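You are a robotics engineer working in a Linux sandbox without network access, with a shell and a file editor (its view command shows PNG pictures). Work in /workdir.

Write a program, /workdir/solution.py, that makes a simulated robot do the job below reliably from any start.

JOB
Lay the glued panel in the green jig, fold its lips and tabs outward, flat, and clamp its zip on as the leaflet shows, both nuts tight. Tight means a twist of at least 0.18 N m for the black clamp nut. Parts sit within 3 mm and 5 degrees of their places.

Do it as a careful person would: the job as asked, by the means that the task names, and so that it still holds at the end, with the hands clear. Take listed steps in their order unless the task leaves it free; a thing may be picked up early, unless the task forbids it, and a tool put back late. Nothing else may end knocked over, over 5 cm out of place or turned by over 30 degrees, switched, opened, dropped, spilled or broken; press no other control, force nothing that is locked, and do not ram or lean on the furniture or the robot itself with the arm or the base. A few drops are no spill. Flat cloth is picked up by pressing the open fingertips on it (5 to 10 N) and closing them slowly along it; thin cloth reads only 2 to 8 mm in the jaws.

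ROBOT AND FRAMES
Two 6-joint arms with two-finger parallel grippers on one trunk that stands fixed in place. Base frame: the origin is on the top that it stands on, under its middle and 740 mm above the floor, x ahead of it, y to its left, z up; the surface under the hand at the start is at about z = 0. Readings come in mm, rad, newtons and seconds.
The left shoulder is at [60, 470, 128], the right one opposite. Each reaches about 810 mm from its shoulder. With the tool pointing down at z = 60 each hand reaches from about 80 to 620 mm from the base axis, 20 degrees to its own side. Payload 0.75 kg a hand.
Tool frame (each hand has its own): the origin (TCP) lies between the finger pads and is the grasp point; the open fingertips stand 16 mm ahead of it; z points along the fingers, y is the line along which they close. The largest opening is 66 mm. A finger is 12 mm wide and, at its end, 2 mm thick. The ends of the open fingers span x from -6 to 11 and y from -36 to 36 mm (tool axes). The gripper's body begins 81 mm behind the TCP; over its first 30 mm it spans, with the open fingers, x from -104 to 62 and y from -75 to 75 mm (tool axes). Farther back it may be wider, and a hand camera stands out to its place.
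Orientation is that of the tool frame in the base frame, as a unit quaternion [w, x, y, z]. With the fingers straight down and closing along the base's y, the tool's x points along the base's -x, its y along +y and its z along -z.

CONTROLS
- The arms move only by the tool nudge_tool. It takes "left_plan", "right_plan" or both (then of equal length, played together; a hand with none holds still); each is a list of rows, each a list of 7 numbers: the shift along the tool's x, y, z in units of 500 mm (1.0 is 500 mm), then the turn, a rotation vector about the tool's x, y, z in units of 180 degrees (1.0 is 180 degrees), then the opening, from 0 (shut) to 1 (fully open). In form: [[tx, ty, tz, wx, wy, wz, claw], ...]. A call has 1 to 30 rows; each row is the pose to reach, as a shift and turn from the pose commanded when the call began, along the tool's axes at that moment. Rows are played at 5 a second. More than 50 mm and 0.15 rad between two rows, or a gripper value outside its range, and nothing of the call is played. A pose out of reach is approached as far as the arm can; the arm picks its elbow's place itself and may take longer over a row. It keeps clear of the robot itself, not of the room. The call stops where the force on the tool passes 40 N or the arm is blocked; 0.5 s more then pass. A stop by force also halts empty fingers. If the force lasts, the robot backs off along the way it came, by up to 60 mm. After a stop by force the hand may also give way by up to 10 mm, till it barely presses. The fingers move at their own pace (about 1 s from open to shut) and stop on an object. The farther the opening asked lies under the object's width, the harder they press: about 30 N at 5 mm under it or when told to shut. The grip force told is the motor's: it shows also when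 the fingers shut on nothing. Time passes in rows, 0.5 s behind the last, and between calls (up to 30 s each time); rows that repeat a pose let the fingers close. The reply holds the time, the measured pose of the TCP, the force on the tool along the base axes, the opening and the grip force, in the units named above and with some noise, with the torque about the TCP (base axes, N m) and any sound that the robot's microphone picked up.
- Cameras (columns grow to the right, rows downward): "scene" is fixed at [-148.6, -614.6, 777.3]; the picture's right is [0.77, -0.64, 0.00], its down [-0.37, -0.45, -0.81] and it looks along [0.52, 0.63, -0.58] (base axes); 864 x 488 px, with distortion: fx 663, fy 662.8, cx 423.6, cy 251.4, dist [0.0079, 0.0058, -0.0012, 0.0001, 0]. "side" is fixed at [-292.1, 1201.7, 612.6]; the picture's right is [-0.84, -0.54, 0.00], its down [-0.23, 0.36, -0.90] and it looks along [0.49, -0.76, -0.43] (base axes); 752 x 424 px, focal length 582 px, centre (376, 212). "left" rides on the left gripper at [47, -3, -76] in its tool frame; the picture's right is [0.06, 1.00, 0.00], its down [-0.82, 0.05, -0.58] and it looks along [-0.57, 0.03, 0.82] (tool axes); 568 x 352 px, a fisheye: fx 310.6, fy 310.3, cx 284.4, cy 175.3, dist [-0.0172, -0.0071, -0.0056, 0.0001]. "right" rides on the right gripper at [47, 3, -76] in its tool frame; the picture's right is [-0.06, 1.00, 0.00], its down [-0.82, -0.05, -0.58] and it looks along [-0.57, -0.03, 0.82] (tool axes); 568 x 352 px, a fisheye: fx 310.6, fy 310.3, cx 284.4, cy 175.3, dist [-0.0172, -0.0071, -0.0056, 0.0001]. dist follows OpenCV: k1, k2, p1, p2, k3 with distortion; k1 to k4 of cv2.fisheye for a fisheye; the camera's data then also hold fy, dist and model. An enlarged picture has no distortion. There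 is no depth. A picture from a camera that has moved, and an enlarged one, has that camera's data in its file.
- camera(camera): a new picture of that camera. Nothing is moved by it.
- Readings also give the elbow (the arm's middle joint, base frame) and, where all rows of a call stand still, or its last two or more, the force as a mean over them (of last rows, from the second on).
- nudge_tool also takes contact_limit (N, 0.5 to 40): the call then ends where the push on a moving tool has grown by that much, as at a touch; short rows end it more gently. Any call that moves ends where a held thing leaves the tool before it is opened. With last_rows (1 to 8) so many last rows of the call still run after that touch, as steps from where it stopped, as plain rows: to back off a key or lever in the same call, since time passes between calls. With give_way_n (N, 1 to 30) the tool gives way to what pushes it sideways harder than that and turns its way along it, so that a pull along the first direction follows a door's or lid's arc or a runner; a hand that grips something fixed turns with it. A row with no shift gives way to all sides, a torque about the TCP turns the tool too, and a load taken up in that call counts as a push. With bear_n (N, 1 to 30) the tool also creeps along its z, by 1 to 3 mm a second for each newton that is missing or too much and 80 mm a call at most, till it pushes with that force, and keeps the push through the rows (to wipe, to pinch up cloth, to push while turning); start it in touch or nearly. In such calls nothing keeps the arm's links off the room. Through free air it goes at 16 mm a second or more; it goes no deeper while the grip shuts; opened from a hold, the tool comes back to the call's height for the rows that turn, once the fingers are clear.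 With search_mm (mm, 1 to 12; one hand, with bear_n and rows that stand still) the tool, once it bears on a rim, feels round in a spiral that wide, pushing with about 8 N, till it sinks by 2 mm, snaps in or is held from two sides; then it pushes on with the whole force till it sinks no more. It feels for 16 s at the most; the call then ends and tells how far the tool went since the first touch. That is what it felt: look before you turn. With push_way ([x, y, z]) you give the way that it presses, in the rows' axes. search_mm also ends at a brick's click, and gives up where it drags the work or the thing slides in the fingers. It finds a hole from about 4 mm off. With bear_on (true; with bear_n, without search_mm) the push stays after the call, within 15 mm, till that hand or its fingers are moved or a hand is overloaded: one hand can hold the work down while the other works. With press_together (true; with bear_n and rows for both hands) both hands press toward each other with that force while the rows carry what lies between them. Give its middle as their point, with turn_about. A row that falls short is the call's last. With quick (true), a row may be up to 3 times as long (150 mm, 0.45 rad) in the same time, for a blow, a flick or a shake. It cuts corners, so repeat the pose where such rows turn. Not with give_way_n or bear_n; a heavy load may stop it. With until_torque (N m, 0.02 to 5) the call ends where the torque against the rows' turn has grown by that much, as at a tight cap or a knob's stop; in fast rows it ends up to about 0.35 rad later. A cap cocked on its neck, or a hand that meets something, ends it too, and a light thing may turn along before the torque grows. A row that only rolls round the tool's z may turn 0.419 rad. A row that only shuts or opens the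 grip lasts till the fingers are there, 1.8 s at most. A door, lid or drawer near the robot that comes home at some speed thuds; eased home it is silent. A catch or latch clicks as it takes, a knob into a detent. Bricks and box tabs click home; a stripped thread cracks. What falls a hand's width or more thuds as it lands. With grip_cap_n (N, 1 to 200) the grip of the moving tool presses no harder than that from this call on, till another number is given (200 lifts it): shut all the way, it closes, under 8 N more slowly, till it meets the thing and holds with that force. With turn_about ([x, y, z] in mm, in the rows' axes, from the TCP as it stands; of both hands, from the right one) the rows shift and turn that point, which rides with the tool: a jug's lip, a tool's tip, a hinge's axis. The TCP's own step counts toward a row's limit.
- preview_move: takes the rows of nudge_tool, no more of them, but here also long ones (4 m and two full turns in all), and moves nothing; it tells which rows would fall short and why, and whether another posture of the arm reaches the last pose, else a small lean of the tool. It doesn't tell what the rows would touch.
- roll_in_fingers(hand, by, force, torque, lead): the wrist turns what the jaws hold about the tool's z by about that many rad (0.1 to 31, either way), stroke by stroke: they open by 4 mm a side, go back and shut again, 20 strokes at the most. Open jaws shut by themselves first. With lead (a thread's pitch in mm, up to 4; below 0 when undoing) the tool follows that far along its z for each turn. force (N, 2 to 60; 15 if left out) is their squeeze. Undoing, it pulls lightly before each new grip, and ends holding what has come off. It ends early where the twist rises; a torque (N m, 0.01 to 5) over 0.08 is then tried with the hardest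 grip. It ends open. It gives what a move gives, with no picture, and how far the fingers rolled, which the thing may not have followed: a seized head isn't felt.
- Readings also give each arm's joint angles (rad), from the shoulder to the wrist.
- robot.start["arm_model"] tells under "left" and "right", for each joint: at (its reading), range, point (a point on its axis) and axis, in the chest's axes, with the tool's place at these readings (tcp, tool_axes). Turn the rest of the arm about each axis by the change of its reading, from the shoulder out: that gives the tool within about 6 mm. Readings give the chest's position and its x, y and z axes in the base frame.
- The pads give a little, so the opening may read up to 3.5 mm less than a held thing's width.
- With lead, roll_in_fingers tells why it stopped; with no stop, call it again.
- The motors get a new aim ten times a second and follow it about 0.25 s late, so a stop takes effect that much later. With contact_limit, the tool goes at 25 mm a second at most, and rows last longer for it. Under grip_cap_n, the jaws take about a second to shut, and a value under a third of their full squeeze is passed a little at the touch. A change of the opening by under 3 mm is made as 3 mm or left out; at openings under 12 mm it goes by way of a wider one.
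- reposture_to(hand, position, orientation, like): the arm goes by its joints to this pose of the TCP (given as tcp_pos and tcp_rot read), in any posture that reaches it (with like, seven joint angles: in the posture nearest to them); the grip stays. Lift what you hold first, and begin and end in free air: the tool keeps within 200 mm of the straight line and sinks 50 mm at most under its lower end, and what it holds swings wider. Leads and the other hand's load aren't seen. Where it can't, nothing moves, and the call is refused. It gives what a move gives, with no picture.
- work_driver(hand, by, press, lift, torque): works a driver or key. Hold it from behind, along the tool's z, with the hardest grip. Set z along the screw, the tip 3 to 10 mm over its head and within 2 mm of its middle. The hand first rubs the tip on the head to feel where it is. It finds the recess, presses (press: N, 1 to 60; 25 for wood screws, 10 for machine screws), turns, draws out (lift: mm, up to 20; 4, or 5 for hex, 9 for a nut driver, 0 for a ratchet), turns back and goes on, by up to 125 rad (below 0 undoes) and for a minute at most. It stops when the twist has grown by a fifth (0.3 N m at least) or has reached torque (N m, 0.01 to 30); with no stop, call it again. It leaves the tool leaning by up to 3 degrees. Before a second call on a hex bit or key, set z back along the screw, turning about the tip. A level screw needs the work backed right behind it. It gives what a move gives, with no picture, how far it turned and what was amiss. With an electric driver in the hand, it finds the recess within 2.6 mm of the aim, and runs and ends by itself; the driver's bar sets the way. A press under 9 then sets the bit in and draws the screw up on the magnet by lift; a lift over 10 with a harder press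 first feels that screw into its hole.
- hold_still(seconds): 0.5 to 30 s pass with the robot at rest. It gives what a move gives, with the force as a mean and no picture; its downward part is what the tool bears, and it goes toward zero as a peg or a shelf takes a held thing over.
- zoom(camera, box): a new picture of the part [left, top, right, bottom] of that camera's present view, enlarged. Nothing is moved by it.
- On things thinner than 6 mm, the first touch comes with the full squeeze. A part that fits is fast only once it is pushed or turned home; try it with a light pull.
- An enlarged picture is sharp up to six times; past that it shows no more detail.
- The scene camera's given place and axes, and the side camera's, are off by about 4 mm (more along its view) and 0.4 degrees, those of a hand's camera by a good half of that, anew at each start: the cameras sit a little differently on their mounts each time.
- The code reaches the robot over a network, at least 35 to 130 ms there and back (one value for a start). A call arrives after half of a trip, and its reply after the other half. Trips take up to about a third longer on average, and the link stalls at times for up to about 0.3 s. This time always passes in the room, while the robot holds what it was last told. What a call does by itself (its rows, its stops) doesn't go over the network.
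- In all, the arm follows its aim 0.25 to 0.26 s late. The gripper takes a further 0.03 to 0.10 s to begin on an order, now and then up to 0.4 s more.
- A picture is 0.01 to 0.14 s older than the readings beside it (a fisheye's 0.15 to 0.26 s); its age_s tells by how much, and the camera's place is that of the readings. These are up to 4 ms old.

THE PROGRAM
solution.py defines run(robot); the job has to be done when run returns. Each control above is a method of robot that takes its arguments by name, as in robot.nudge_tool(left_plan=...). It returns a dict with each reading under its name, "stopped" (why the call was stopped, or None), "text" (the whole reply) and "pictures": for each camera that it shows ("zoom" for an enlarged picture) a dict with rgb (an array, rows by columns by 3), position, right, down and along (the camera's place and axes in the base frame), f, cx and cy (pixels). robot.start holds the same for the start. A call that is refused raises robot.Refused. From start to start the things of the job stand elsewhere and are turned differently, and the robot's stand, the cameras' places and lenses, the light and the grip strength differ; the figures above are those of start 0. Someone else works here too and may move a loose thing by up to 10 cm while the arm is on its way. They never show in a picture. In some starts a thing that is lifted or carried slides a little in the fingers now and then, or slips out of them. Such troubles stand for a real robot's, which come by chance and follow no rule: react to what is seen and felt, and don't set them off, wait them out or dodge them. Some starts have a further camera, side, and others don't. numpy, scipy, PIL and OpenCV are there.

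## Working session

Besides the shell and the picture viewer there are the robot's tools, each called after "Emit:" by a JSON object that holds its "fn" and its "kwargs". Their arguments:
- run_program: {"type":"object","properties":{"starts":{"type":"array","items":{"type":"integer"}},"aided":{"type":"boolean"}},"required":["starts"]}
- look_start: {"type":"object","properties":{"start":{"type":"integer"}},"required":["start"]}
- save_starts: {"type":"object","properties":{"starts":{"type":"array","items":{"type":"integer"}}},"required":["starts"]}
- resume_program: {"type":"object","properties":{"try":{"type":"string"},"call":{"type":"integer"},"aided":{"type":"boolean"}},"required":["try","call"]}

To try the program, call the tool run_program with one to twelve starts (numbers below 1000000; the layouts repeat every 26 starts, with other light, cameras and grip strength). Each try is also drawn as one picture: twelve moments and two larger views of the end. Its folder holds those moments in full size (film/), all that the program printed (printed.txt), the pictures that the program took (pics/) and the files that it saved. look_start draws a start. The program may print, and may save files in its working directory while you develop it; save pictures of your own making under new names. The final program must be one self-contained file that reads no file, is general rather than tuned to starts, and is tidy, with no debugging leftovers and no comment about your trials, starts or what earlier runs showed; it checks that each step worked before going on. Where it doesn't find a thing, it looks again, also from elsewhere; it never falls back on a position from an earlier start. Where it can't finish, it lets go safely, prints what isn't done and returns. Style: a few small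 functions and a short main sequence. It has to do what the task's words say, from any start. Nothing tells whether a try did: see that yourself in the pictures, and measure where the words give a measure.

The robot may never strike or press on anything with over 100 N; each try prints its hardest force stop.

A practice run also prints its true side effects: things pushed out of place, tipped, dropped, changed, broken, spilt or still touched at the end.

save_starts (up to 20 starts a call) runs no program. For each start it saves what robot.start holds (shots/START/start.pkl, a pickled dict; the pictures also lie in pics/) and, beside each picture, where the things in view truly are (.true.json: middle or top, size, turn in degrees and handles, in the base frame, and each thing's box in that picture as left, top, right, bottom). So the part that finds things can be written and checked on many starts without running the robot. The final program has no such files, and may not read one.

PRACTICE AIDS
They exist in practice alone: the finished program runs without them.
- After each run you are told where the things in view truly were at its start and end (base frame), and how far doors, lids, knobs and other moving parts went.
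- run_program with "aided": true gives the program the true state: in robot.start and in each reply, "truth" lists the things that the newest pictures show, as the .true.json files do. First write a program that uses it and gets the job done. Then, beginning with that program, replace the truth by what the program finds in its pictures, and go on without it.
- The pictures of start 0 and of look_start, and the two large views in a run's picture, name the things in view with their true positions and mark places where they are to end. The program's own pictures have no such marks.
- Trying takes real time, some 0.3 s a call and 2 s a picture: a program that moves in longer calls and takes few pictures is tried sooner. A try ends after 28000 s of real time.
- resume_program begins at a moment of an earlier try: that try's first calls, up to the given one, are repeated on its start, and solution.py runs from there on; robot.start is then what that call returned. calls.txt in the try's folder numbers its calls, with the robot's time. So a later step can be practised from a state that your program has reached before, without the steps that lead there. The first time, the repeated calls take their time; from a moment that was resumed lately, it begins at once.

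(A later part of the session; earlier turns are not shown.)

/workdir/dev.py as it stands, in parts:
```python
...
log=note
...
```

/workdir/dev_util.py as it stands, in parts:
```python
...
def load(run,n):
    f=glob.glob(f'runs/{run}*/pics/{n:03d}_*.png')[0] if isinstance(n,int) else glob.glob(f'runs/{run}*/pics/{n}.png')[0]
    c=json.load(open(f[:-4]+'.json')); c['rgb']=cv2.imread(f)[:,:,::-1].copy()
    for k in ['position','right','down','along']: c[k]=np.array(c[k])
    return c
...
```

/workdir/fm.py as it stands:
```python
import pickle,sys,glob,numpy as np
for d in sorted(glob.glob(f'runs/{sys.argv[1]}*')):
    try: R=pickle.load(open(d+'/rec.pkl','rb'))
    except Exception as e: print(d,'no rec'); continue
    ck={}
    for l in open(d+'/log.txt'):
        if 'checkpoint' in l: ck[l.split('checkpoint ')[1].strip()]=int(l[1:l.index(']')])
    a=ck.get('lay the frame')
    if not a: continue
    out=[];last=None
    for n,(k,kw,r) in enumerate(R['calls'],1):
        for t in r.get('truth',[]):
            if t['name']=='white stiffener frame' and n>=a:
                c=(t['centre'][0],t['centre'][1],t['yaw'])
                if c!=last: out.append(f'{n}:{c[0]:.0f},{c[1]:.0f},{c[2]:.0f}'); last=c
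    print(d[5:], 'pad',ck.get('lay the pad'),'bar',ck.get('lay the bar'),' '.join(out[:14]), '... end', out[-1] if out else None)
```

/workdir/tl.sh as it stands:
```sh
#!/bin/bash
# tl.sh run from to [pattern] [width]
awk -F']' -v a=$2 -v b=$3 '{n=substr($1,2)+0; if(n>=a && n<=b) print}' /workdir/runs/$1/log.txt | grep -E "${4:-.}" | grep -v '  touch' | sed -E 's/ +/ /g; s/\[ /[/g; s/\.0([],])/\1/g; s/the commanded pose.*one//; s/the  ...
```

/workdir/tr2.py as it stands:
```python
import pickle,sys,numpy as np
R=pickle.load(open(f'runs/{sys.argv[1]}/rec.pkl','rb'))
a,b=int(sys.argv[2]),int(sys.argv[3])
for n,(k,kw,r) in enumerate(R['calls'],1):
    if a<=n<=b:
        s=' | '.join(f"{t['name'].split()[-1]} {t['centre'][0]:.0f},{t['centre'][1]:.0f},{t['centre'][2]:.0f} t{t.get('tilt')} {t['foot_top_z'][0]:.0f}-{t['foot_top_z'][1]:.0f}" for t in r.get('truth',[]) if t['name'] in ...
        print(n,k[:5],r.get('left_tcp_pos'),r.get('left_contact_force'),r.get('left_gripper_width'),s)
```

```bash
cd /workdir; ./tl.sh 072_start171 168 276 'seated|lowered|released|tips|too low|grasp |in hand|over stud|miss' 200; python3 tr2.py 072_start171 262 272; ./tl.sh 072_start166 335 400 '.' 200
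```

```text
[177] down [-0.31 1.18 -3.95 -0.41 -0.27 -0.43] [-1. 0.2 2.5] tips -1.0797443666452082
[181] in hand 0.8807339449541285 0.7 99/125 e16/16 s-0.06 [3.79 0.06 14.72 127.27 126.97 -1.08] in jig [-0.71 1.21 43.39 -0.04 -0.81 0.36] TRUE [335, 115, 44] y90.0 t2 [43, 45]
[187] in hand 0.9862385321100917 0.2 122/125 e16/16 s-0.05 [3.78 0.08 14.75 127.03 126.74 -1.56] in jig [-0.55 0.15 31.9 0.41 -0.53 0.1 ] TRUE [335, 114, 32] y90.0 t1 [31, 34]
[194] tips 23.157234289059026
[194] lowered [-0.45 -0. 24.42 -0.11 0.03 -0.05] [-1.8 2.5 -2.9] TRUE [335, 114, 25] y90.0 t0 [24, 26]
[195] released TRUE [335, 114, 24] y90.0 t0 [24, 25]
[200] seated? frame [0.07 -1.37 -0.87 -0.04 2.59 -0.1 ] TRUE [335, 114, 24] y90.0 t0 [24, 25]
[204] grasp pad left 0 -90 0 30
[206] pregrasp 6.4 88/88 e11/11 s0.56 [437.59 90.89 14.05 0.02 -0.01 2.36]
[213] down [-1.23 -0.33 -0.49 -0.07 -0.01 -0.14] [-4.3 5. -2.1] tips -1.509618403296571
[217] in hand 1.009090909090909 0.2 67/66 e11/11 s-0.04 [3.22 0.15 13.94 127.02 127.28 0.07] in jig [-2.01 0.51 46.04 -0. -0.24 0.02] TRUE [334, 115, 49] y-90.0 t0 [46, 52]
[220] in hand 1.0 0.0 66/66 e11/11 s-0.02 [3.01 0.18 14.28 126.94 127.17 0.11] in jig [-0.43 -0.35 34.76 -0. -0.29 -0.11] TRUE [335, 114, 38] y-90.0 t0 [35, 41]
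[224] tips 27.777950586191917
[224] lowered [-0.27 -0.29 29.66 2.09 0.21 0.05] [-4.3 6.4 -1.7] TRUE [335, 114, 33] y-90.0 t1 [28, 38]
[225] released TRUE [335, 114, 28] y-90.0 t0 [25, 31]
[230] seated? pad [0.64 -0.95 -1.78 0.02 -0.64 0.25] TRUE [335, 114, 28] y-90.0 t0 [25, 31]
[234] grasp bar left 0 -90 -5 30
[236] pregrasp 0.6 113/113 e20/20 s-0.04 [502.31 92. 14.04 -0. -0.01 2.21]
[249] down [-0.16 0.1 -0.02 -0.09 -0.23 0.02] [0. 0.1 -2.4] tips -4.984091282653305
[253] in hand 0.8896103896103896 0.4 80/97 e20/20 s0.05 [3.69 0.3 11.02 -124.66 -124.57 5.63] in jig [-2.19 2.84 64.72 0.21 0.22 0.16] TRUE [333, 118, 69] y-90.0 t0 [64, 74]
[260] in hand 0.9013157894736843 0.1 81/96 e20/20 s0.04 [4.27 0.29 11.2 -124.74 -124.66 5.35] in jig [-0.14 0.99 59.13 -0.16 0.11 0.02] TRUE [335, 115, 64] y-90.0 t0 [59, 68]
[265] over stud [1.11 -0.18 44.71 -0.16 0.01 -0.14] [1.3 -1.3 -1.3] TRUE [336, 114, 49] y-90.0 t0 [45, 54]
[265] miss [1.1 -0.15 0.32]
[269] tips 30.890596795119848
[269] lowered [1.07 0.21 35.92 -0.16 -0.07 0.01] [1.3 -2.9 0. ] TRUE [336, 114, 41] y-90.0 t0 [36, 45]
[270] released TRUE [336, 114, 36] y-90.0 t0 [32, 40]
[275] seated? bar [0.81 -1.06 -0.96 0.15 -0.62 0.07] TRUE [336, 114, 36] y-90.0 t0 [32, 40]
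262 nudge [342.0, 117.1, 60.6] [1.8, -1.9, 2.6] 31.5 panel 305,114,21 t0 20-21 | zip 335,114,25 t0 23-28 | frame 335,114,24 t0 23-25 | pad 335,114,28 t0 25-31 | bar 336,115,57 t0 53-61
263 nudge [342.3, 116.5, 56.8] [1.1, -1.4, 1.7] 31.5 panel 305,114,21 t0 20-21 | zip 335,114,25 t0 23-28 | frame 335,114,24 t0 23-25 | pad 335,114,28 t0 25-31 | bar 336,114,53 t0 49-57
264 nudge [342.4, 116.2, 53.0] [0.7, -1.6, 1.9] 31.5 panel 305,114,21 t0 20-21 | zip 335,114,25 t0 23-28 | frame 335,114,24 t0 23-25 | pad 335,114,28 t0 25-31 | bar 336,114,49 t0 45-54
265 nudge [342.4, 116.0, 52.7] [1.3, -1.3, -1.3] 31.5 panel 305,114,21 t0 20-21 | zip 335,114,25 t0 23-28 | frame 335,114,24 t0 23-25 | pad 335,114,28 t0 25-31 | bar 336,114,49 t0 45-54
266 nudge [342.2, 116.4, 48.6] [-2.7, 4.2, 1.0] 31.5 panel 305,114,21 t0 20-21 | zip 335,114,25 t0 23-28 | frame 335,114,24 t0 23-25 | pad 335,114,28 t0 25-31 | bar 336,114,45 t0 41-49
267 nudge [342.7, 116.2, 46.1] [1.3, -0.3, 2.4] 31.5 panel 305,114,21 t0 20-21 | zip 335,114,25 t0 23-28 | frame 335,114,24 t0 23-25 | pad 335,114,28 t0 25-31 | bar 336,114,43 t0 38-47
268 nudge [342.4, 116.5, 44.2] [1.6, -1.6, 5.4] 31.5 panel 305,114,21 t0 20-21 | zip 335,114,25 t0 22-28 | frame 335,114,24 t0 23-25 | pad 335,114,28 t0 25-31 | bar 336,114,41 t0 37-45
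269 nudge [342.2, 116.3, 43.9] [1.3, -2.9, 0.0] 31.5 panel 305,114,21 t0 20-21 | zip 335,114,25 t1 22-28 | frame 335,114,24 t1 23-25 | pad 335,114,28 t1 25-31 | bar 336,114,41 t0 36-45
270 nudge [342.5, 116.2, 44.1] [1.4, -2.0, -1.7] 38.4 panel 305,114,21 t0 20-21 | zip 335,114,25 t0 23-28 | frame 334,113,24 t0 23-25 | pad 335,114,28 t0 25-31 | bar 336,114,36 t0 32-40
271 nudge [344.1, 115.6, 70.2] [3.3, -3.6, -0.1] 38.4 panel 305,114,21 t0 20-21 | zip 335,114,25 t0 23-28 | frame 334,113,24 t0 23-25 | pad 335,114,28 t0 25-31 | bar 336,114,36 t0 32-40
272 nudge [346.3, 118.7, 187.7] [-0.1, -0.7, -0.7] 66.0 panel 305,114,21 t0 20-21 | zip 335,114,25 t0 23-28 | frame 334,113,24 t0 23-25 | pad 335,114,28 t0 25-31 | bar 336,114,36 t0 32-40
[341] jig 0.2 62/65 e29/29 s-0.06
[341] in hand 1.0 0.0 12/12 e12/12 s-0.00 [1.72 0.09 18.52 -127.12 -127.12 0.38] in jig [0.86 -135.5 58.52 0.37 0.29 26.74] TRUE [286, 30, 66] y26.0 t1 [59, 74]
[349] over stud [2.4 -138.9 44.92 -1.51 -0.5 26.54] [0. -1.9 0.7] TRUE [287, 26, 56] y25.0 t38 [41, 71]
[349] miss [2.13 -3.47 0.55]
[351] jig 1.3 63/65 e28/30 s-0.10
[351] in hand 0.0 0.8 2/14 e2/12 s-0.01 [1.72 0.09 18.52 -127.12 -127.12 0.38] in jig [1.23 -135.05 69.27 -0.31 -0.08 26.55] TRUE [287, 30, 80] y25.0 t39 [65, 95]
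[359] jig 0.4 65/66 e29/29 s-0.06
[359] in hand 0.0 0.7 4/14 e3/12 s0.02 [1.71 0.09 18.52 -127.12 -127.12 0.38] in jig [1.17 -134.77 58.06 -0.02 -0.18 26.62] TRUE [287, 30, 69] y25.0 t40 [54, 84]
[364] over stud [1.31 -138.86 50.43 -1.16 -0.25 26.55] [-1.9 6.1 -1.7] TRUE [287, 26, 62] y25.0 t38 [47, 76]
[364] miss [1.14 -3.52 6.06]
[366] jig 0.7 68/69 e31/31 s-0.08
[366] in hand 0.0 0.3 3/14 e3/12 s-0.00 [1.71 0.09 18.51 -127.12 -127.12 0.38] in jig [-0.38 -134.75 67.55 0.06 0.05 26.77] TRUE [285, 30, 78] y25.0 t40 [63, 93]
[372] jig 0.1 62/65 e29/29 s-0.05
[372] in hand 0.0 0.2 3/14 e3/12 s-0.00 [1.69 0.1 18.49 -127.12 -127.12 0.38] in jig [-0.06 -135.06 56.68 0.13 0.01 26.57] TRUE [285, 30, 67] y25.0 t40 [53, 82]
[377] over stud [2.24 -139.38 48.42 -1.72 -0.37 26.62] [2.1 -4.7 -0.2] TRUE [288, 26, 59] y25.0 t36 [45, 74]
[377] miss [1.99 -3.87 4.06]
[377] trouble the nut doesn't go over the stud 27.0 TRUE [288, 26, 59] y25.0 t36 [45, 74]
[387] jig 0.1 47/70 e29/49 s-0.03
[387] recognise nut left 0.3 24/24 e12/12 s-0.00 True [164.32 358.2 0.03 -0. -0. 19.13]
[387] grasp nut -60 0 0.08678276660370765 left
[389] pregrasp 0.0 23/24 e12/12 s0.01 [164.51 358.4 0. 0. -0. 30. ]
[399] down [-0.31 -0.4 0.97 -0.07 0.51 -0.31] [-2.6 3.7 0. ] tips 1.0169625187567064
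[400] grip 26.6 17.0 TRUE [168, 359, 8] y18.0 t1 [0, 15]
```

```bash
cd /workdir; python3 - <<'E'
import pickle
R=pickle.load(open('runs/072_start166/rec.pkl','rb'))
for n,(k,kw,r) in enumerate(R['calls'],1):
    if 328<=n<=352:
        t=[(t['centre'],t['tilt']) for t in r.get('truth',[]) if 'nut' in t['name'] and t['centre'][1]<100]
        print(n,k[:5],r.get('left_tcp_pos'),r.get('left_contact_force'),r.get('left_joint angles'),t, len(kw.get('left_plan',[])))
E
python3 fm.py 069;  python3 fm.py 068
```

```text
328 nudge [179.7, 351.9, 18.0] [0.2, -0.2, 6.0] [0.819, -0.342, 0.0, 2.702, -0.047, 0.775, -0.578] [] 1
329 nudge [179.5, 352.2, 17.9] [-0.4, -0.9, -3.1] [0.819, -0.342, 0.0, 2.704, -0.047, 0.777, -0.578] [] 1
330 nudge [179.7, 351.9, 18.0] [0.5, -3.6, 0.8] [0.819, -0.342, 0.0, 2.704, -0.047, 0.775, -0.574] [] 8
331 nudge [179.8, 353.4, 36.6] [2.6, -2.8, -3.0] [0.817, -0.412, 0.0, 2.67, -0.051, 0.881, -0.576] [] 7
332 nudge [301.6, 31.6, 90.5] [-5.5, 10.4, -4.1] [1.086, 0.543, 0.0, 1.243, -0.047, 1.349, -0.113] [([302.0, 38.0, 82.0], 0)] 19
333 camer None None None [([302.0, 38.0, 82.0], 0)] 0
334 nudge [303.1, 30.3, 75.2] [-0.5, 1.2, -1.6] [1.084, 0.557, 0.0, 1.272, -0.049, 1.297, -0.086] [([303.0, 37.0, 66.0], 1)] 8
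335 nudge [295.1, 28.7, 71.5] [0.8, -1.6, -2.5] [1.1, 0.555, 0.0, 1.288, -0.045, 1.288, -0.086] [([295.0, 35.0, 63.0], 1)] 4
336 nudge [290.5, 26.1, 72.8] [4.8, -9.3, 0.8] [1.11, 0.553, 0.0, 1.285, -0.047, 1.292, -0.082] [([291.0, 33.0, 64.0], 1)] 4
337 nudge [288.6, 25.1, 73.5] [-3.5, 8.5, -2.9] [1.114, 0.553, 0.0, 1.283, -0.045, 1.295, -0.08] [([289.0, 32.0, 65.0], 1)] 4
338 nudge [286.4, 23.7, 73.9] [-2.5, 5.5, -2.9] [1.119, 0.553, 0.0, 1.281, -0.047, 1.297, -0.082] [([287.0, 30.0, 66.0], 1)] 4
339 nudge [285.2, 24.2, 74.1] [-1.2, 1.7, -0.6] [1.119, 0.553, 0.0, 1.281, -0.04, 1.302, -0.084] [([285.0, 31.0, 66.0], 0)] 4
340 nudge [285.7, 23.2, 74.7] [-4.3, 7.1, -3.8] [1.119, 0.553, 0.0, 1.279, -0.04, 1.297, -0.084] [([286.0, 30.0, 66.0], 1)] 4
341 camer None None None [([286.0, 30.0, 66.0], 1)] 0
342 nudge [286.6, 22.7, 71.5] [-3.0, 7.3, 0.9] [1.119, 0.559, 0.0, 1.281, -0.044, 1.288, -0.084] [([287.0, 29.0, 63.0], 1)] 2
343 nudge [286.8, 21.8, 70.4] [7.2, -13.9, 0.4] [1.119, 0.559, 0.0, 1.286, -0.042, 1.279, -0.082] [([287.0, 28.0, 62.0], 1)] 3
344 nudge [286.6, 22.1, 69.6] [6.8, -14.2, 2.9] [1.119, 0.555, 0.0, 1.295, -0.042, 1.267, -0.082] [([287.0, 28.0, 61.0], 1)] 4
345 nudge [287.2, 20.0, 67.7] [1.8, -3.2, 9.4] [1.119, 0.553, 0.0, 1.306, -0.044, 1.241, -0.08] [([288.0, 26.0, 60.0], 10)] 5
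346 nudge [287.7, 18.8, 65.5] [5.7, -12.4, 13.1] [1.121, 0.553, 0.0, 1.314, -0.045, 1.227, -0.084] [([288.0, 25.0, 59.0], 22)] 6
347 nudge [286.8, 20.0, 61.8] [1.3, -1.8, 6.2] [1.121, 0.553, 0.0, 1.326, -0.045, 1.215, -0.084] [([288.0, 26.0, 57.0], 38)] 7
348 nudge [286.6, 20.2, 61.1] [2.4, -5.4, 7.3] [1.121, 0.553, 0.0, 1.326, -0.045, 1.215, -0.084] [([287.0, 26.0, 56.0], 38)] 6
349 nudge [286.6, 20.2, 61.3] [0.0, -1.9, 0.7] [1.121, 0.553, 0.0, 1.326, -0.047, 1.215, -0.082] [([287.0, 26.0, 56.0], 38)] 1
350 nudge [286.1, 23.8, 85.3] [-1.9, 2.9, -1.1] [1.119, 0.532, 0.0, 1.278, -0.044, 1.307, -0.086] [([287.0, 30.0, 80.0], 39)] 7
351 camer None None None [([287.0, 30.0, 80.0], 39)] 0
352 nudge [286.2, 24.5, 74.1] [-3.0, 5.9, -2.0] [1.119, 0.546, 0.0, 1.293, -0.045, 1.285, -0.086] [([287.0, 31.0, 69.0], 40)] 6
069_start132 pad 198 bar 252 163:336,113,-90 ... end 163:336,113,-90
069_start143 pad 204 bar 250 162:335,115,-90 ... end 162:335,115,-90
069_start144 pad 200 bar 243 159:335,114,90 ... end 159:335,114,90
069_start145 pad 312 bar 360 210:335,114,90 238:333,113,90 243:334,113,90 ... end 243:334,113,90
069_start146 pad 255 bar 294 212:336,115,90 289:335,115,90 ... end 289:335,115,90
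069_start147 pad 200 bar 244 162:336,165,-90 ... end 162:336,165,-90
069_start148 pad 219 bar 273 156:336,116,-90 ... end 156:336,116,-90
069_start156 pad 189 bar 230 154:335,166,-90 ... end 154:335,166,-90
069_start157 pad 208 bar 275 166:335,115,-90 203:336,115,-90 ... end 203:336,115,-90
069_start158 pad 194 bar 238 160:335,114,-90 ... end 160:335,114,-90
069_start159 pad 225 bar 269 191:336,115,-90 ... end 191:336,115,-90
069_start160 pad 230 bar 276 194:337,114,-90 ... end 194:337,114,-90
068_start130 pad 232 bar 276 195:336,164,-90 ... end 195:336,164,-90
068_start131 pad 209 bar 251 178:335,115,90 ... end 178:335,115,90
068_start132 pad 206 bar 289 166:335,114,-90 ... end 166:335,114,-90
068_start133 pad 219 bar 262 179:336,115,-90 210:335,115,-90 211:336,114,-90 212:336,113,-90 ... end 212:336,113,-90
068_start134 pad 275 bar 318 239:335,114,-90 ... end 239:335,114,-90
068_start135 pad 236 bar 286 165:334,114,90 ... end 165:334,114,90
068_start136 pad 202 bar 247 166:334,115,90 ... end 166:334,115,90
068_start137 pad 207 bar 252 173:335,114,-90 246:334,114,-90 247:335,114,-90 ... end 247:335,114,-90
068_start139 pad 195 bar 242 158:337,114,-90 ... end 158:337,114,-90
068_start140 pad 205 bar 261 162:285,165,-90 195:286,165,-90 197:285,165,-90 ... end 197:285,165,-90
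068_start141 pad 219 bar 261 187:334,115,-90 ... end 187:334,115,-90
068_start142 pad 240 bar 276 204:336,114,-90 ... end 204:336,114,-90
```

```bash
cd /workdir; cat jb.py; ./tl.sh 072_start166 296 334 '.' 200; python3 - <<'E'
import pickle
R=pickle.load(open('runs/072_start166/rec.pkl','rb'))
for n,(k,kw,r) in enumerate(R['calls'],1):
    if 306<=n<=332 and k!='camera':
        print(n,k[:5],r.get('left_tcp_pos'),r.get('left_contact_force'),r.get('left_joint angles'), len(kw.get('left_plan',[])), r['text'][:150] if 'short' in r['text'] else '')
E
```

```text
import pickle,sys,numpy as np,types
src=open('solution.py').read().split('# ---- dev helpers')[0]
M=types.ModuleType('m'); exec(compile(src,'s','exec'),M.__dict__); M.note=lambda*a:None
np.set_printoptions(precision=2,suppress=True,linewidth=200)
def series(run,hand='left'):
    R=pickle.load(open(f'runs/{run}/rec.pkl','rb'))
    class Rb: start=R['start']
    b=M.Bench(Rb); arm=getattr(b,hand)
    C=arm.forward(arm.joints)[0]; qc=arm.joints.copy(); out=[]
    for n,(k,kw,r) in enumerate(R['calls'],1):
        if k=='nudge_tool' and hand+'_plan' in kw:
            arm.read(r); rows=np.array(kw[hand+'_plan'])
            if r['stopped']: qc=arm.joints.copy(); C=arm.forward(qc)[0]
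            else:
                for row in rows:
                    qc=arm.inverse(C@M.from_step(row[:6]*(500,500,500,np.pi,np.pi,np.pi)),qc)
                C=arm.forward(qc)[0]
            out.append((n,len(rows),np.degrees(arm.joints),np.degrees(qc),r[hand+'_gripper_width'],r[hand+'_contact_force'],r[hand+'_tcp_pos']))
    return out
if __name__=='__main__':
    last=None
    for n,nr,q,qc,w,f,p in series(sys.argv[1]):
        if int(sys.argv[2])<=n<=int(sys.argv[3]): print(n,nr,'dq',q-last,'cmd-q',qc-q,w,p)
        last=q
[299] stroke -2.39 [0.07 -0.36 59.19] 25.2 [-0.2 -0.7 0. ] 0.08 False
[303] stroke -2.39 [0.24 -0.11 59.45] 25.2 [-0.4 -0.1 -3.8] 0.1 False
[313] twists [0, 0, 0, 0.15, 0.34, 0.3, 0.37, 0.4, 0.41]
[313] stroke 1.86 [0.29 0.67 59.91] 24.8 [0.6 0. 0.3] 0.41 True
[315] checkpoint put on and tighten the left nut
[317] jig 0.1 76/79 e48/50 s0.02
[317] recognise nut left 0.0 24/24 e12/12 s-0.00 True [173.5 354.67 -0.16 -0. -0. -0. ]
[317] grasp nut -75 0 0.24665428372421336 left
[319] pregrasp 0.0 24/24 e12/12 s0.03 [173.54 354.79 0.01 -0. 0. 15. ]
[329] down [0.79 -0.25 -0.17 0.12 0.5 -0.35] [-0.4 -0.9 -3.1] tips 2.1591048466850893
[330] grip 27.0 19.6 TRUE [177, 356, 8] y15.0 t0 [0, 15]
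[331] lifted 27.0 TRUE [177, 357, 26] y14.0 t0 [19, 34]
[333] jig 0.4 55/55 e30/30 s-0.00
[333] in hand 1.0 0.1 12/12 e12/12 s-0.02 [1.73 0.09 18.47 127.23 127.23 0.11] in jig [16.38 -127.04 74.17 0.34 -0.06 26.79] TRUE [302, 38, 82] y26.0 t0 [75, 90]
306 nudge [286.3, 298.5, 58.9] [3.7, -1.1, -0.3] [0.674, -0.075, 0.0, 2.262, -0.042, 0.944, 2.389] 4 
307 nudge [286.6, 299.3, 59.0] [1.9, 0.5, 1.9] [0.67, -0.075, 0.0, 2.262, -0.044, 0.946, 2.004] 12 
308 nudge [286.6, 299.3, 59.0] [-0.1, 0.9, 2.3] [0.67, -0.075, 0.0, 2.262, -0.044, 0.946, 2.014] 1 
309 nudge [286.6, 299.3, 59.0] [-3.9, 3.1, 0.3] [0.67, -0.075, 0.0, 2.262, -0.044, 0.946, 1.997] 1 
310 nudge [286.6, 299.3, 59.0] [-3.2, 1.4, 0.5] [0.67, -0.075, 0.0, 2.262, -0.044, 0.946, 1.957] 1 
311 nudge [286.7, 299.3, 59.0] [-1.8, 0.6, 1.0] [0.67, -0.075, 0.0, 2.262, -0.044, 0.946, 1.927] 1 
312 nudge [286.7, 299.3, 59.0] [-3.6, 2.0, 0.2] [0.67, -0.075, 0.0, 2.262, -0.044, 0.946, 1.894] 1 
313 nudge [286.7, 299.2, 59.0] [0.6, 0.0, 0.3] [0.67, -0.075, 0.0, 2.262, -0.044, 0.946, 1.862] 1 
314 nudge [286.5, 299.3, 59.0] [0.6, 1.8, -1.7] [0.67, -0.075, 0.0, 2.26, -0.044, 0.948, 1.831] 3 
315 nudge [285.6, 298.7, 90.4] [-2.4, 0.1, -3.3] [0.672, -0.138, 0.0, 2.206, -0.037, 1.063, 1.859] 7 
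316 nudge [182.2, 349.9, 124.7] [0.7, -2.9, -1.8] [0.829, -0.6, 0.0, 2.457, -0.047, 1.267, -0.288] 29 
318 nudge [180.0, 350.3, 51.9] [-0.4, -0.3, -1.7] [0.826, -0.452, 0.0, 2.635, -0.042, 0.951, -0.572] 9 
320 nudge [180.6, 352.7, 36.9] [-0.6, 2.8, -0.7] [0.812, -0.415, 0.0, 2.672, -0.044, 0.876, -0.578] 5 
321 nudge [181.1, 351.5, 37.1] [3.3, -1.9, 3.5] [0.817, -0.415, 0.0, 2.672, -0.047, 0.867, -0.574] 4 
322 nudge [180.0, 352.1, 37.2] [-0.8, -0.7, -1.1] [0.819, -0.415, 0.0, 2.672, -0.045, 0.874, -0.581] 4 
323 nudge [179.4, 352.6, 33.0] [-0.7, 0.6, 5.5] [0.819, -0.4, 0.0, 2.677, -0.045, 0.857, -0.581] 2 
324 nudge [179.7, 352.1, 30.5] [-0.7, -0.4, 6.9] [0.819, -0.391, 0.0, 2.683, -0.045, 0.843, -0.581] 2 
325 nudge [179.4, 352.2, 26.5] [-0.4, -0.3, 6.0] [0.819, -0.377, 0.0, 2.69, -0.045, 0.822, -0.581] 2 
326 nudge [179.2, 352.3, 22.5] [0.5, -0.2, 6.8] [0.819, -0.363, 0.0, 2.697, -0.045, 0.803, -0.579] 2 
327 nudge [179.6, 351.9, 19.2] [0.8, -0.1, 7.7] [0.819, -0.347, 0.0, 2.702, -0.047, 0.782, -0.578] 2 
328 nudge [179.7, 351.9, 18.0] [0.2, -0.2, 6.0] [0.819, -0.342, 0.0, 2.702, -0.047, 0.775, -0.578] 1 
329 nudge [179.5, 352.2, 17.9] [-0.4, -0.9, -3.1] [0.819, -0.342, 0.0, 2.704, -0.047, 0.777, -0.578] 1 
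330 nudge [179.7, 351.9, 18.0] [0.5, -3.6, 0.8] [0.819, -0.342, 0.0, 2.704, -0.047, 0.775, -0.574] 8 
331 nudge [179.8, 353.4, 36.6] [2.6, -2.8, -3.0] [0.817, -0.412, 0.0, 2.67, -0.051, 0.881, -0.576] 7 
332 nudge [301.6, 31.6, 90.5] [-5.5, 10.4, -4.1] [1.086, 0.543, 0.0, 1.243, -0.047, 1.349, -0.113] 19 
```

```bash
cd /workdir; python3 jb.py 072_start166 314 350; python3 - <<'E'
import pickle
R=pickle.load(open('runs/072_start166/rec.pkl','rb'))
for n in (316,332,335,343):
    print(n,R['calls'][n-1][2]['text'][:900]); print()
E
```

```text
314 3 dq [ 0.04  0.04 -0.05 -0.06  0.15 -1.76] cmd-q [-0.04 -0.02  0.04  0.05 -0.08 -2.13] 37.7 [286.5, 299.3, 59.0]
315 7 dq [ 0.04 -3.57 -3.11  0.46  6.63  1.62] cmd-q [-0.11 -0.23 -0.04 -0.18 -0.14 -1.8 ] 37.7 [285.6, 298.7, 90.4]
316 29 dq [   9.    -26.43   14.36   -0.62   11.62 -123.03] cmd-q [-1.03 -0.35 -0.06  0.03  0.6  -2.61] 65.9 [182.2, 349.9, 124.7]
318 9 dq [ -0.19   8.4   10.2    0.22 -18.05 -16.27] cmd-q [-1.33 -0.45  0.31 -0.14  0.29 -3.  ] 41.1 [180.0, 350.3, 51.9]
320 5 dq [-0.76  2.15  2.06 -0.09 -4.43 -0.37] cmd-q [-0.99 -0.5   0.14 -0.06  0.46 -2.67] 41.1 [180.6, 352.7, 36.9]
321 4 dq [ 0.26 -0.06  0.04 -0.13 -0.42  0.25] cmd-q [-1.16 -0.35  0.16  0.06  0.68 -3.14] 41.1 [181.1, 351.5, 37.1]
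322 4 dq [ 0.11  0.06 -0.06  0.04  0.46 -0.41] cmd-q [-1.26 -0.47  0.26  0.01  0.3  -3.01] 41.1 [180.0, 352.1, 37.2]
323 2 dq [-0.02  0.87  0.4   0.04 -0.99 -0.  ] cmd-q [-1.28  0.1   0.6   0.07  0.1  -3.07] 41.1 [179.4, 352.6, 33.0]
324 2 dq [ 0.    0.51  0.24 -0.   -0.87  0.02] cmd-q [-1.3   0.29  0.73  0.06 -0.13 -3.15] 41.1 [179.7, 352.1, 30.5]
325 2 dq [ 0.02  0.79  0.44 -0.01 -1.2  -0.  ] cmd-q [-1.34  0.22  0.66  0.16 -0.04 -3.22] 41.1 [179.4, 352.2, 26.5]
326 2 dq [ 0.01  0.82  0.4  -0.03 -1.16  0.09] cmd-q [-1.38  0.15  0.62  0.21  0.   -3.38] 41.1 [179.2, 352.3, 22.5]
327 2 dq [-0.01  0.86  0.25 -0.06 -1.14  0.1 ] cmd-q [-1.39  0.05  0.71  0.29  0.01 -3.55] 41.1 [179.6, 351.9, 19.2]
328 1 dq [-0.02  0.3   0.08 -0.01 -0.37  0.  ] cmd-q [-1.38  0.07  0.77  0.31 -0.09 -3.58] 41.1 [179.7, 351.9, 18.0]
329 1 dq [-0.01  0.03  0.    0.    0.11 -0.01] cmd-q [-1.13 -0.44  0.2  -0.04  0.31 -2.8 ] 41.1 [179.5, 352.2, 17.9]
330 8 dq [ 0.01 -0.05  0.02  0.   -0.13  0.24] cmd-q [-1.14 -0.39  0.18 -0.04  0.44 -3.04] 27.0 [179.7, 351.9, 18.0]
331 7 dq [-0.03 -3.93 -1.87 -0.17  6.06 -0.12] cmd-q [-1.11 -0.62  0.01  0.14  0.57 -2.71] 27.0 [179.8, 353.4, 36.6]
332 19 dq [ 15.35  54.68 -81.77   0.18  26.84  26.46] cmd-q [ 0.89 -1.25  0.85  0.15 -0.58 -0.86] 27.0 [301.6, 31.6, 90.5]
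334 8 dq [-0.07  0.81  1.64 -0.09 -2.91  1.59] cmd-q [ 0.96 -1.64  1.52  0.2  -0.71 -0.97] 27.0 [303.1, 30.3, 75.2]
335 4 dq [ 0.85 -0.12  0.92  0.13 -0.58  0.01] cmd-q [ 0.95 -1.72  1.06  0.16 -0.32 -0.88] 27.0 [295.1, 28.7, 71.5]
336 4 dq [ 0.61 -0.06 -0.16 -0.01  0.2   0.21] cmd-q [ 0.85 -1.75  1.2   0.22 -0.47 -0.99] 27.0 [290.5, 26.1, 72.8]
337 4 dq [ 0.24 -0.01 -0.13  0.01  0.18  0.1 ] cmd-q [ 0.87 -1.63  1.17  0.26 -0.54 -1.11] 27.0 [288.6, 25.1, 73.5]
338 4 dq [ 0.31  0.02 -0.12 -0.04  0.1  -0.07] cmd-q [ 0.72 -1.66  1.16  0.34 -0.47 -0.99] 27.0 [286.4, 23.7, 73.9]
339 4 dq [-0.03 -0.03 -0.01  0.35  0.29 -0.08] cmd-q [ 0.69 -1.61  1.05  0.28 -0.7  -1.06] 27.0 [285.2, 24.2, 74.1]
340 4 dq [-0.02 -0.02 -0.07  0.04 -0.23 -0.01] cmd-q [ 0.68 -1.61  1.2   0.33 -0.61 -1.12] 27.0 [285.7, 23.2, 74.7]
342 2 dq [-0.01  0.3   0.12 -0.16 -0.5  -0.02] cmd-q [ 0.84 -0.77  1.98  0.23 -1.05 -0.96] 27.0 [286.6, 22.7, 71.5]
343 3 dq [ 0.01  0.    0.22  0.03 -0.54  0.06] cmd-q [ 0.86 -2.9   2.32  0.48 -1.26 -0.86] 27.0 [286.8, 21.8, 70.4]
344 4 dq [-0.   -0.24  0.58  0.01 -0.68  0.01] cmd-q [ 0.9  -2.57  2.29  0.32 -1.32 -0.84] 27.0 [286.6, 22.1, 69.6]
345 5 dq [ 0.07 -0.13  0.63 -0.11 -1.47  0.18] cmd-q [ 0.87 -0.15  2.2   0.14 -0.58 -0.99] 27.0 [287.2, 20.0, 67.7]
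346 6 dq [ 0.05  0.05  0.37 -0.11 -0.89 -0.22] cmd-q [ 0.86 -0.09  2.36  0.19 -0.43 -1.14] 27.0 [287.7, 18.8, 65.5]
347 7 dq [ 0.01 -0.    0.74  0.05 -0.67 -0.07] cmd-q [ 0.89  0.02  2.13  0.24 -0.49 -0.64] 27.0 [286.8, 20.0, 61.8]
348 6 dq [ 0.01  0.06  0.03 -0.    0.02  0.04] cmd-q [ 0.89 -0.    2.3   0.07 -0.37 -0.67] 27.0 [286.6, 20.2, 61.1]
349 1 dq [ 0.03 -0.02 -0.   -0.07  0.01  0.08] cmd-q [ 0.63 -1.63  1.11  0.36 -0.6  -1.15] 27.0 [286.6, 20.2, 61.3]
350 7 dq [-0.14 -1.18 -2.78  0.1   5.22 -0.17] cmd-q [ 0.78 -1.44  1.09  0.34 -0.46 -0.85] 27.0 [286.1, 23.8, 85.3]
316 t: 577.4
left_tcp_pos: [182.2, 349.9, 124.7]
left_tcp_rot: [0.014, 0.535, 0.845, 0.019]
left_contact_force: [0.7, -2.9, -1.8]
left_wrist_torque: [-0.11, -0.18, -0.01]
left_gripper_width: 65.9
left_grip_force: 0.1
left_joint angles: [0.829, -0.6, 0.0, 2.457, -0.047, 1.267, -0.288]
left_elbow: [-21.0, 559.0, 409.0]
right_tcp_pos: [298.7, -463.8, 210.8]
right_tcp_rot: [0.028, 0.027, 0.999, 0.016]
right_contact_force: [0.6, -0.6, -0.8]
right_wrist_torque: [0.03, -0.01, -0.04]
right_gripper_width: 65.9
right_grip_force: 0.0
right_joint angles: [0.002, -0.433, 0.0, 2.054, 0.03, 1.466, 0.054]
right_elbow: [-12.1, -469.9, 425.0]
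left joints allow a turn about the tool's z of: [2.793, -3.316]
chest position: [0.0, 0.0, 128.0]
chest axes: [[1.0, 0.0, 0.0], [0.0, 1.0, 0.0], [0.0, 0.0, 1.0]]

332 t: 600.8
left_tcp_pos: [301.6, 31.6, 90.5]
left_tcp_rot: [0.014, 0.568, 0.822, 0.018]
left_contact_force: [-5.5, 10.4, -4.1]
left_wrist_torque: [-0.27, -0.03, -0.02]
left_gripper_width: 27.0
left_grip_force: 19.4
left_joint angles: [1.086, 0.543, 0.0, 1.243, -0.047, 1.349, -0.113]
left_elbow: [156.2, 287.9, 353.9]
right_tcp_pos: [298.7, -463.8, 210.8]
right_tcp_rot: [0.028, 0.027, 0.999, 0.016]
right_contact_force: [0.0, 0.2, 0.2]
right_wrist_torque: [-0.02, -0.01, 0.01]
right_gripper_width: 65.9
right_grip_force: 0.0
right_joint angles: [0.002, -0.433, 0.0, 2.054, 0.03, 1.466, 0.054]
right_elbow: [-12.1, -469.9, 425.0]
left joints allow a turn about the tool's z of: [2.793, -3.142]
chest position: [0.0, 0.0, 128.0]
chest axes: [[1.0, 0.0, 0.0], [0.0, 1.0, 0.0], [0.0, 0.0, 1.0]]

335 t: 604.8
left_tcp_pos: [295.1, 28.7, 71.5]
left_tcp_rot: [0.016, 0.563, 0.826, 0.017]
left_contact_force: [0.8, -1.6, -2.5]
left_wrist_torque: [-0.12, -0.02, 0.0]
left_gripper_width: 27.0
left_grip_force: 18.9
left_joint angles: [1.1, 0.555, 0.0, 1.288, -0.045, 1.288, -0.086]
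left_elbow: [154.8, 284.0, 352.1]
right_tcp_pos: [298.7, -463.8, 210.8]
right_tcp_rot: [0.028, 0.027, 0.999, 0.016]
right_contact_force: [0.3, -0.5, -0.4]
right_wrist_torque: [0.02, 0.03, -0.01]
right_gripper_width: 65.9
right_grip_force: 0.1
right_joint angles: [0.002, -0.433, 0.0, 2.054, 0.03, 1.466, 0.054]
right_elbow: [-12.1, -469.9, 425.0]
left joints allow a turn about the tool's z of: [2.967, -3.142]
chest position: [0.0, 0.0, 128.0]
chest axes: [[1.0, 0.0, 0.0], [0.0, 1.0, 0.0], [0.0, 0.0, 1.0]]

343 t: 614.3
left_tcp_pos: [286.8, 21.8, 70.4]
left_tcp_rot: [0.018, 0.57, 0.822, 0.013]
left_contact_force: [7.2, -13.9, 0.4]
left_wrist_torque: [0.31, 0.03, -0.04]
left_gripper_width: 27.0
left_grip_force: 19.6
left_joint angles: [1.119, 0.559, 0.0, 1.286, -0.042, 1.279, -0.082]
left_elbow: [150.9, 282.0, 351.2]
right_tcp_pos: [298.7, -463.8, 210.8]
right_tcp_rot: [0.028, 0.027, 0.999, 0.016]
right_contact_force: [-0.2, 0.7, -1.1]
right_wrist_torque: [-0.01, 0.01, -0.03]
right_gripper_width: 65.9
right_grip_force: 0.0
right_joint angles: [0.002, -0.433, 0.0, 2.054, 0.03, 1.466, 0.054]
right_elbow: [-12.1, -469.9, 425.0]
left joints allow a turn about the tool's z of: [2.967, -3.142]
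chest position: [0.0, 0.0, 128.0]
chest axes: [[1.0, 0.0, 0.0], [0.0, 1.0, 0.0], [0.0, 0.0, 1.0]]
```

```bash
cd /workdir; for d in runs/06[89]_* runs/072_*; do echo "$(basename $d) $(grep -E 'grasp frame' $d/log.txt | sed -E 's/.*grasp frame//' | tr '\n' ';') $(grep -E 'seated\? frame' $d/log.txt | sed -E 's/ +/ /g; s/.*seated\? frame//; s/\.0([],])/\1/g; s/ t[0-9].*//' | tr '\n' ';')"; done | cut -c1-230
```

```text
068_start130  right -15 -90 30 30;  [ 0.39 -0.44 -0.69 -0.19 3.37 -0.04] TRUE [336, 164, 24] y-90.0;
068_start131  right 0 -90 20 30;  [-0.66 -0.52 -0.69 -0.03 2.99 0.1 ] TRUE [335, 115, 24] y90.0;
068_start132  right -45 -90 10 30;  [ 0.05 -1.05 -0.64 -0.27 3.47 0. ] TRUE [335, 114, 24] y-90.0;
068_start133  right -45 -90 10 30;  [ 0.21 -0.23 -0.9 -0.12 2.96 -0.05] TRUE [336, 115, 24] y-90.0;
068_start134  right -45 -90 10 30; left 0 -90 0 30;  [ 1.52 0.56 1.61 1.14 2.37 -0.25] TRUE [337, 115, 27] y-90.0; [-0.25 -0.97 -0.72 -0.02 2.84 0. ] TRUE [335, 114, 24] y-90.0;
068_start135  right -45 -90 10 30;  [-0.96 -0.69 -0.78 0.06 2.83 0.16] TRUE [334, 114, 24] y90.0;
068_start136  right -45 -90 10 30;  [-1.44 -0.51 -0.8 0.01 2.66 0.15] TRUE [334, 115, 24] y90.0;
068_start137  right -45 -90 10 30;  [-0.78 -1.28 -0.72 0.03 2.82 -0.24] TRUE [335, 114, 24] y-90.0;
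068_start139  right -45 -90 10 30;  [ 0.75 -0.86 -0.72 0.01 3.1 -0.05] TRUE [337, 114, 24] y-90.0;
068_start140  right -30 -90 20 30;  [-0.06 -0.15 -0.95 0.1 2.1 0.19] TRUE [285, 165, 24] y-90.0;
068_start141  right -45 -90 10 30; right 45 90 10 30;  [ 0.89 0.46 -0.7 0.08 -3.29 -0.26] TRUE [334, 115, 24] y-90.0;
068_start142  right -45 -90 10 30; left 0 -90 0 30;  [ 1.47 -0.12 1.71 1.29 2.85 -0.22] TRUE [337, 115, 27] y-90.0; [ 0.16 -0.91 -0.63 -0.12 3.74 0.05] TRUE [336, 114, 24] y-90.0;
069_start132  right -45 -90 10 30;  [ 0.36 -1.42 -0.56 -0.23 3.41 -0.18] TRUE [336, 113, 24] y-90.0;
069_start143  right -30 -90 15 30;  [ 0.11 -0.09 -0.77 -0.01 3.03 0.09] TRUE [335, 115, 24] y-90.0;
069_start144  right -45 -90 10 30;  [ 0.05 -0.79 -0.8 0.05 2.56 -0.03] TRUE [335, 114, 24] y90.0;
069_start145  right -45 -90 10 30; left 0 -90 0 30;  [-0.25 -2.59 -0.85 -0.02 2.9 -0.03] TRUE [335, 113, 24] y90.0; [-0.21 -0.98 -0.69 0.05 2.98 -0.27] TRUE [335, 114, 24] y90.0;
069_start146  right -45 -90 10 30; right 45 90 10 30;  [ 0.45 0.39 -0.83 0.12 -3.26 -0.32] TRUE [336, 115, 24] y90.0;
069_start147  right -45 -90 25 30;  [-0.52 0.4 -0.77 0.03 2.67 0.04] TRUE [336, 165, 24] y-90.0;
069_start148  right -30 -90 15 30;  [ 0.08 0.83 -0.76 0.01 3.36 0.19] TRUE [336, 116, 24] y-90.0;
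069_start156  right -45 -90 25 30;  [-0.16 0.66 -0.72 -0.16 3.18 -0.12] TRUE [335, 166, 24] y-90.0;
069_start157  right 45 90 10 30;  [ 0.57 0.26 -0.77 0.01 -3.4 -0.02] TRUE [335, 115, 24] y-90.0;
069_start158  right -45 -90 10 30;  [-0.7 -0.85 -0.8 -0.04 2.59 0.11] TRUE [335, 114, 24] y-90.0;
069_start159  right -45 -90 10 30;  [-0.25 0.12 -0.87 0.06 2.91 -0.01] TRUE [336, 115, 24] y-90.0;
069_start160  right -45 -90 10 30;  [ 0.57 -0.62 -0.35 -0.2 3.62 -0.21] TRUE [337, 114, 24] y-90.0;
072_start163  right -45 -90 10 30;  [-1.19 -1.09 -0.58 -0.03 3.4 -0.1 ] TRUE [334, 114, 24] y-90.0;
072_start164  left 30 90 20 30;  [-0.31 -0.78 -0.67 0.1 1.68 -0.14] TRUE [335, 214, 24] y-90.0;
072_start165  right -45 -90 10 30;  [ 0.28 -0.07 -0.8 -0.07 2.96 -0. ] TRUE [336, 115, 24] y-90.0;
072_start166  right -30 -90 20 30;  [-0.34 -0. -0.85 0.01 2.98 0. ] TRUE [285, 165, 24] y-90.0;
072_start167  right -45 -90 10 30; left 0 -90 0 30;  [-1.19 -1.58 -0.71 0.04 3.14 -0.03] TRUE [334, 114, 24] y90.0; [-0.3 -1.43 -0.66 -0.03 3.37 0.24] TRUE [335, 114, 24] y90.0;
072_start168  right -45 -90 10 30; left 0 -90 0 30;  [ 1.23 -0.26 1.65 1.23 2.69 -0.16] TRUE [337, 115, 27] y-90.0; [-0.53 -0. -0.66 -0.03 3.21 0.11] TRUE [335, 115, 24] y-90.0;
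072_start169  right -30 -90 15 30;  [ 0.09 -1.44 -0.76 0.04 2.28 -0.01] TRUE [336, 114, 24] y-90.0;
072_start170  right -30 -90 15 30;  [ 0.94 0.41 -0.75 0.05 2.94 -0.09] TRUE [337, 115, 24] y90.0;
072_start171  right -45 -90 10 30; left 0 -90 0 30;  [-0.43 -1.71 -0.85 -0.14 2.61 -0.12] TRUE [335, 113, 24] y90.0; [ 0.07 -1.37 -0.87 -0.04 2.59 -0.1 ] TRUE [335, 114, 24] y90.0;
072_start172  right -45 -90 10 30;  [-0.5 -1.23 -0.64 -0.02 2.87 0.21] TRUE [335, 114, 24] y-90.0;
072_start173  right -45 -90 25 30;  [-0.8 -1.27 -0.82 -0.03 2.61 -0.04] TRUE [335, 164, 24] y-90.0;
072_start174  right -30 -90 15 30;  [-0.53 -0.69 -0.84 -0.14 3.15 0.2 ] TRUE [335, 114, 24] y90.0;
```

```bash
cd /workdir; cat > ib.py <<'E'
import re,glob,sys,numpy as np,collections
np.set_printoptions(precision=2,suppress=True)
D=collections.defaultdict(list)
for run in sys.argv[1:]:
  for d in glob.glob(f'runs/{run}_*'):
    k=int(d.split('start')[1])%26
    jig={0:(335.55,165),17:(335.55,165),8:(335.55,215),10:(285.55,165)}.get(k,(335.55,115))
    cur=None;last=None
    for l in open(d+'/log.txt'):
        m=re.search(r'\] grasp (\w+) (\S+) (\S+) (\S+) (\S+)',l)
        if m: cur=(m[1],m[2] if m[1]!='nut' else m[5]); last=None
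        m=re.search(r'\] (in hand.*in jig|lowered) \[([^\]]*)\].*TRUE \[([^\]]*)\] y\S+ t(\S+) \[([^\]]*)\]',l)
        if m and cur[0] in('frame','zip','pad','bar','panel'):
            b=np.array(m[2].split(),float); t=np.array(m[3].split(','),float); h={'frame':1,'zip':3,'pad':3,'bar':4,'panel':.6}[cur[0]]
            e=[b[0]-(t[0]-jig[0]),b[1]-(t[1]-jig[1]),b[2]+h-t[2]]
            if m[1]=='lowered':
                D[cur+('lowered',)].append(e)
                if last: D[cur+('hover',)].append(last)
            else: last=e
for k in sorted(D): a=np.array(D[k]); print(k,len(a),'believed-true',a.mean(0),'sd',a.std(0))
E
python3 ib.py 067 068 069 072
```

```text
('bar', 'left', 'hover') 44 believed-true [ 0.37  0.57 -0.56] sd [0.35 0.62 0.37]
('bar', 'left', 'lowered') 44 believed-true [ 0.3   0.56 -0.64] sd [0.3  0.71 0.37]
('frame', 'left', 'hover') 9 believed-true [0.04 0.89 0.33] sd [0.37 0.36 0.4 ]
('frame', 'left', 'lowered') 9 believed-true [0.34 0.75 0.11] sd [0.35 0.35 0.38]
('frame', 'right', 'hover') 42 believed-true [0.13 0.42 0.14] sd [0.56 0.74 0.46]
('frame', 'right', 'lowered') 42 believed-true [0.11 0.4  0.08] sd [0.67 0.72 0.63]
('pad', 'left', 'hover') 50 believed-true [ 0.21  0.39 -0.33] sd [0.38 0.46 0.33]
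('pad', 'left', 'lowered') 50 believed-true [ 0.15  0.42 -0.33] sd [0.33 0.4  0.45]
('panel', 'left', 'hover') 44 believed-true [ 0.15 -0.79  0.22] sd [0.43 0.58 0.82]
('panel', 'left', 'lowered') 44 believed-true [ 0.18 -0.72  0.18] sd [0.43 0.65 0.89]
('zip', 'left', 'hover') 14 believed-true [0.23 0.04 0.31] sd [0.36 0.49 0.32]
('zip', 'left', 'lowered') 14 believed-true [ 0.19 -0.09  0.44] sd [0.39 0.33 0.79]
('zip', 'right', 'hover') 31 believed-true [-0.07  0.5   0.48] sd [0.64 0.7  0.51]
('zip', 'right', 'lowered') 31 believed-true [0.12 0.33 0.34] sd [0.51 0.67 1.05]
```

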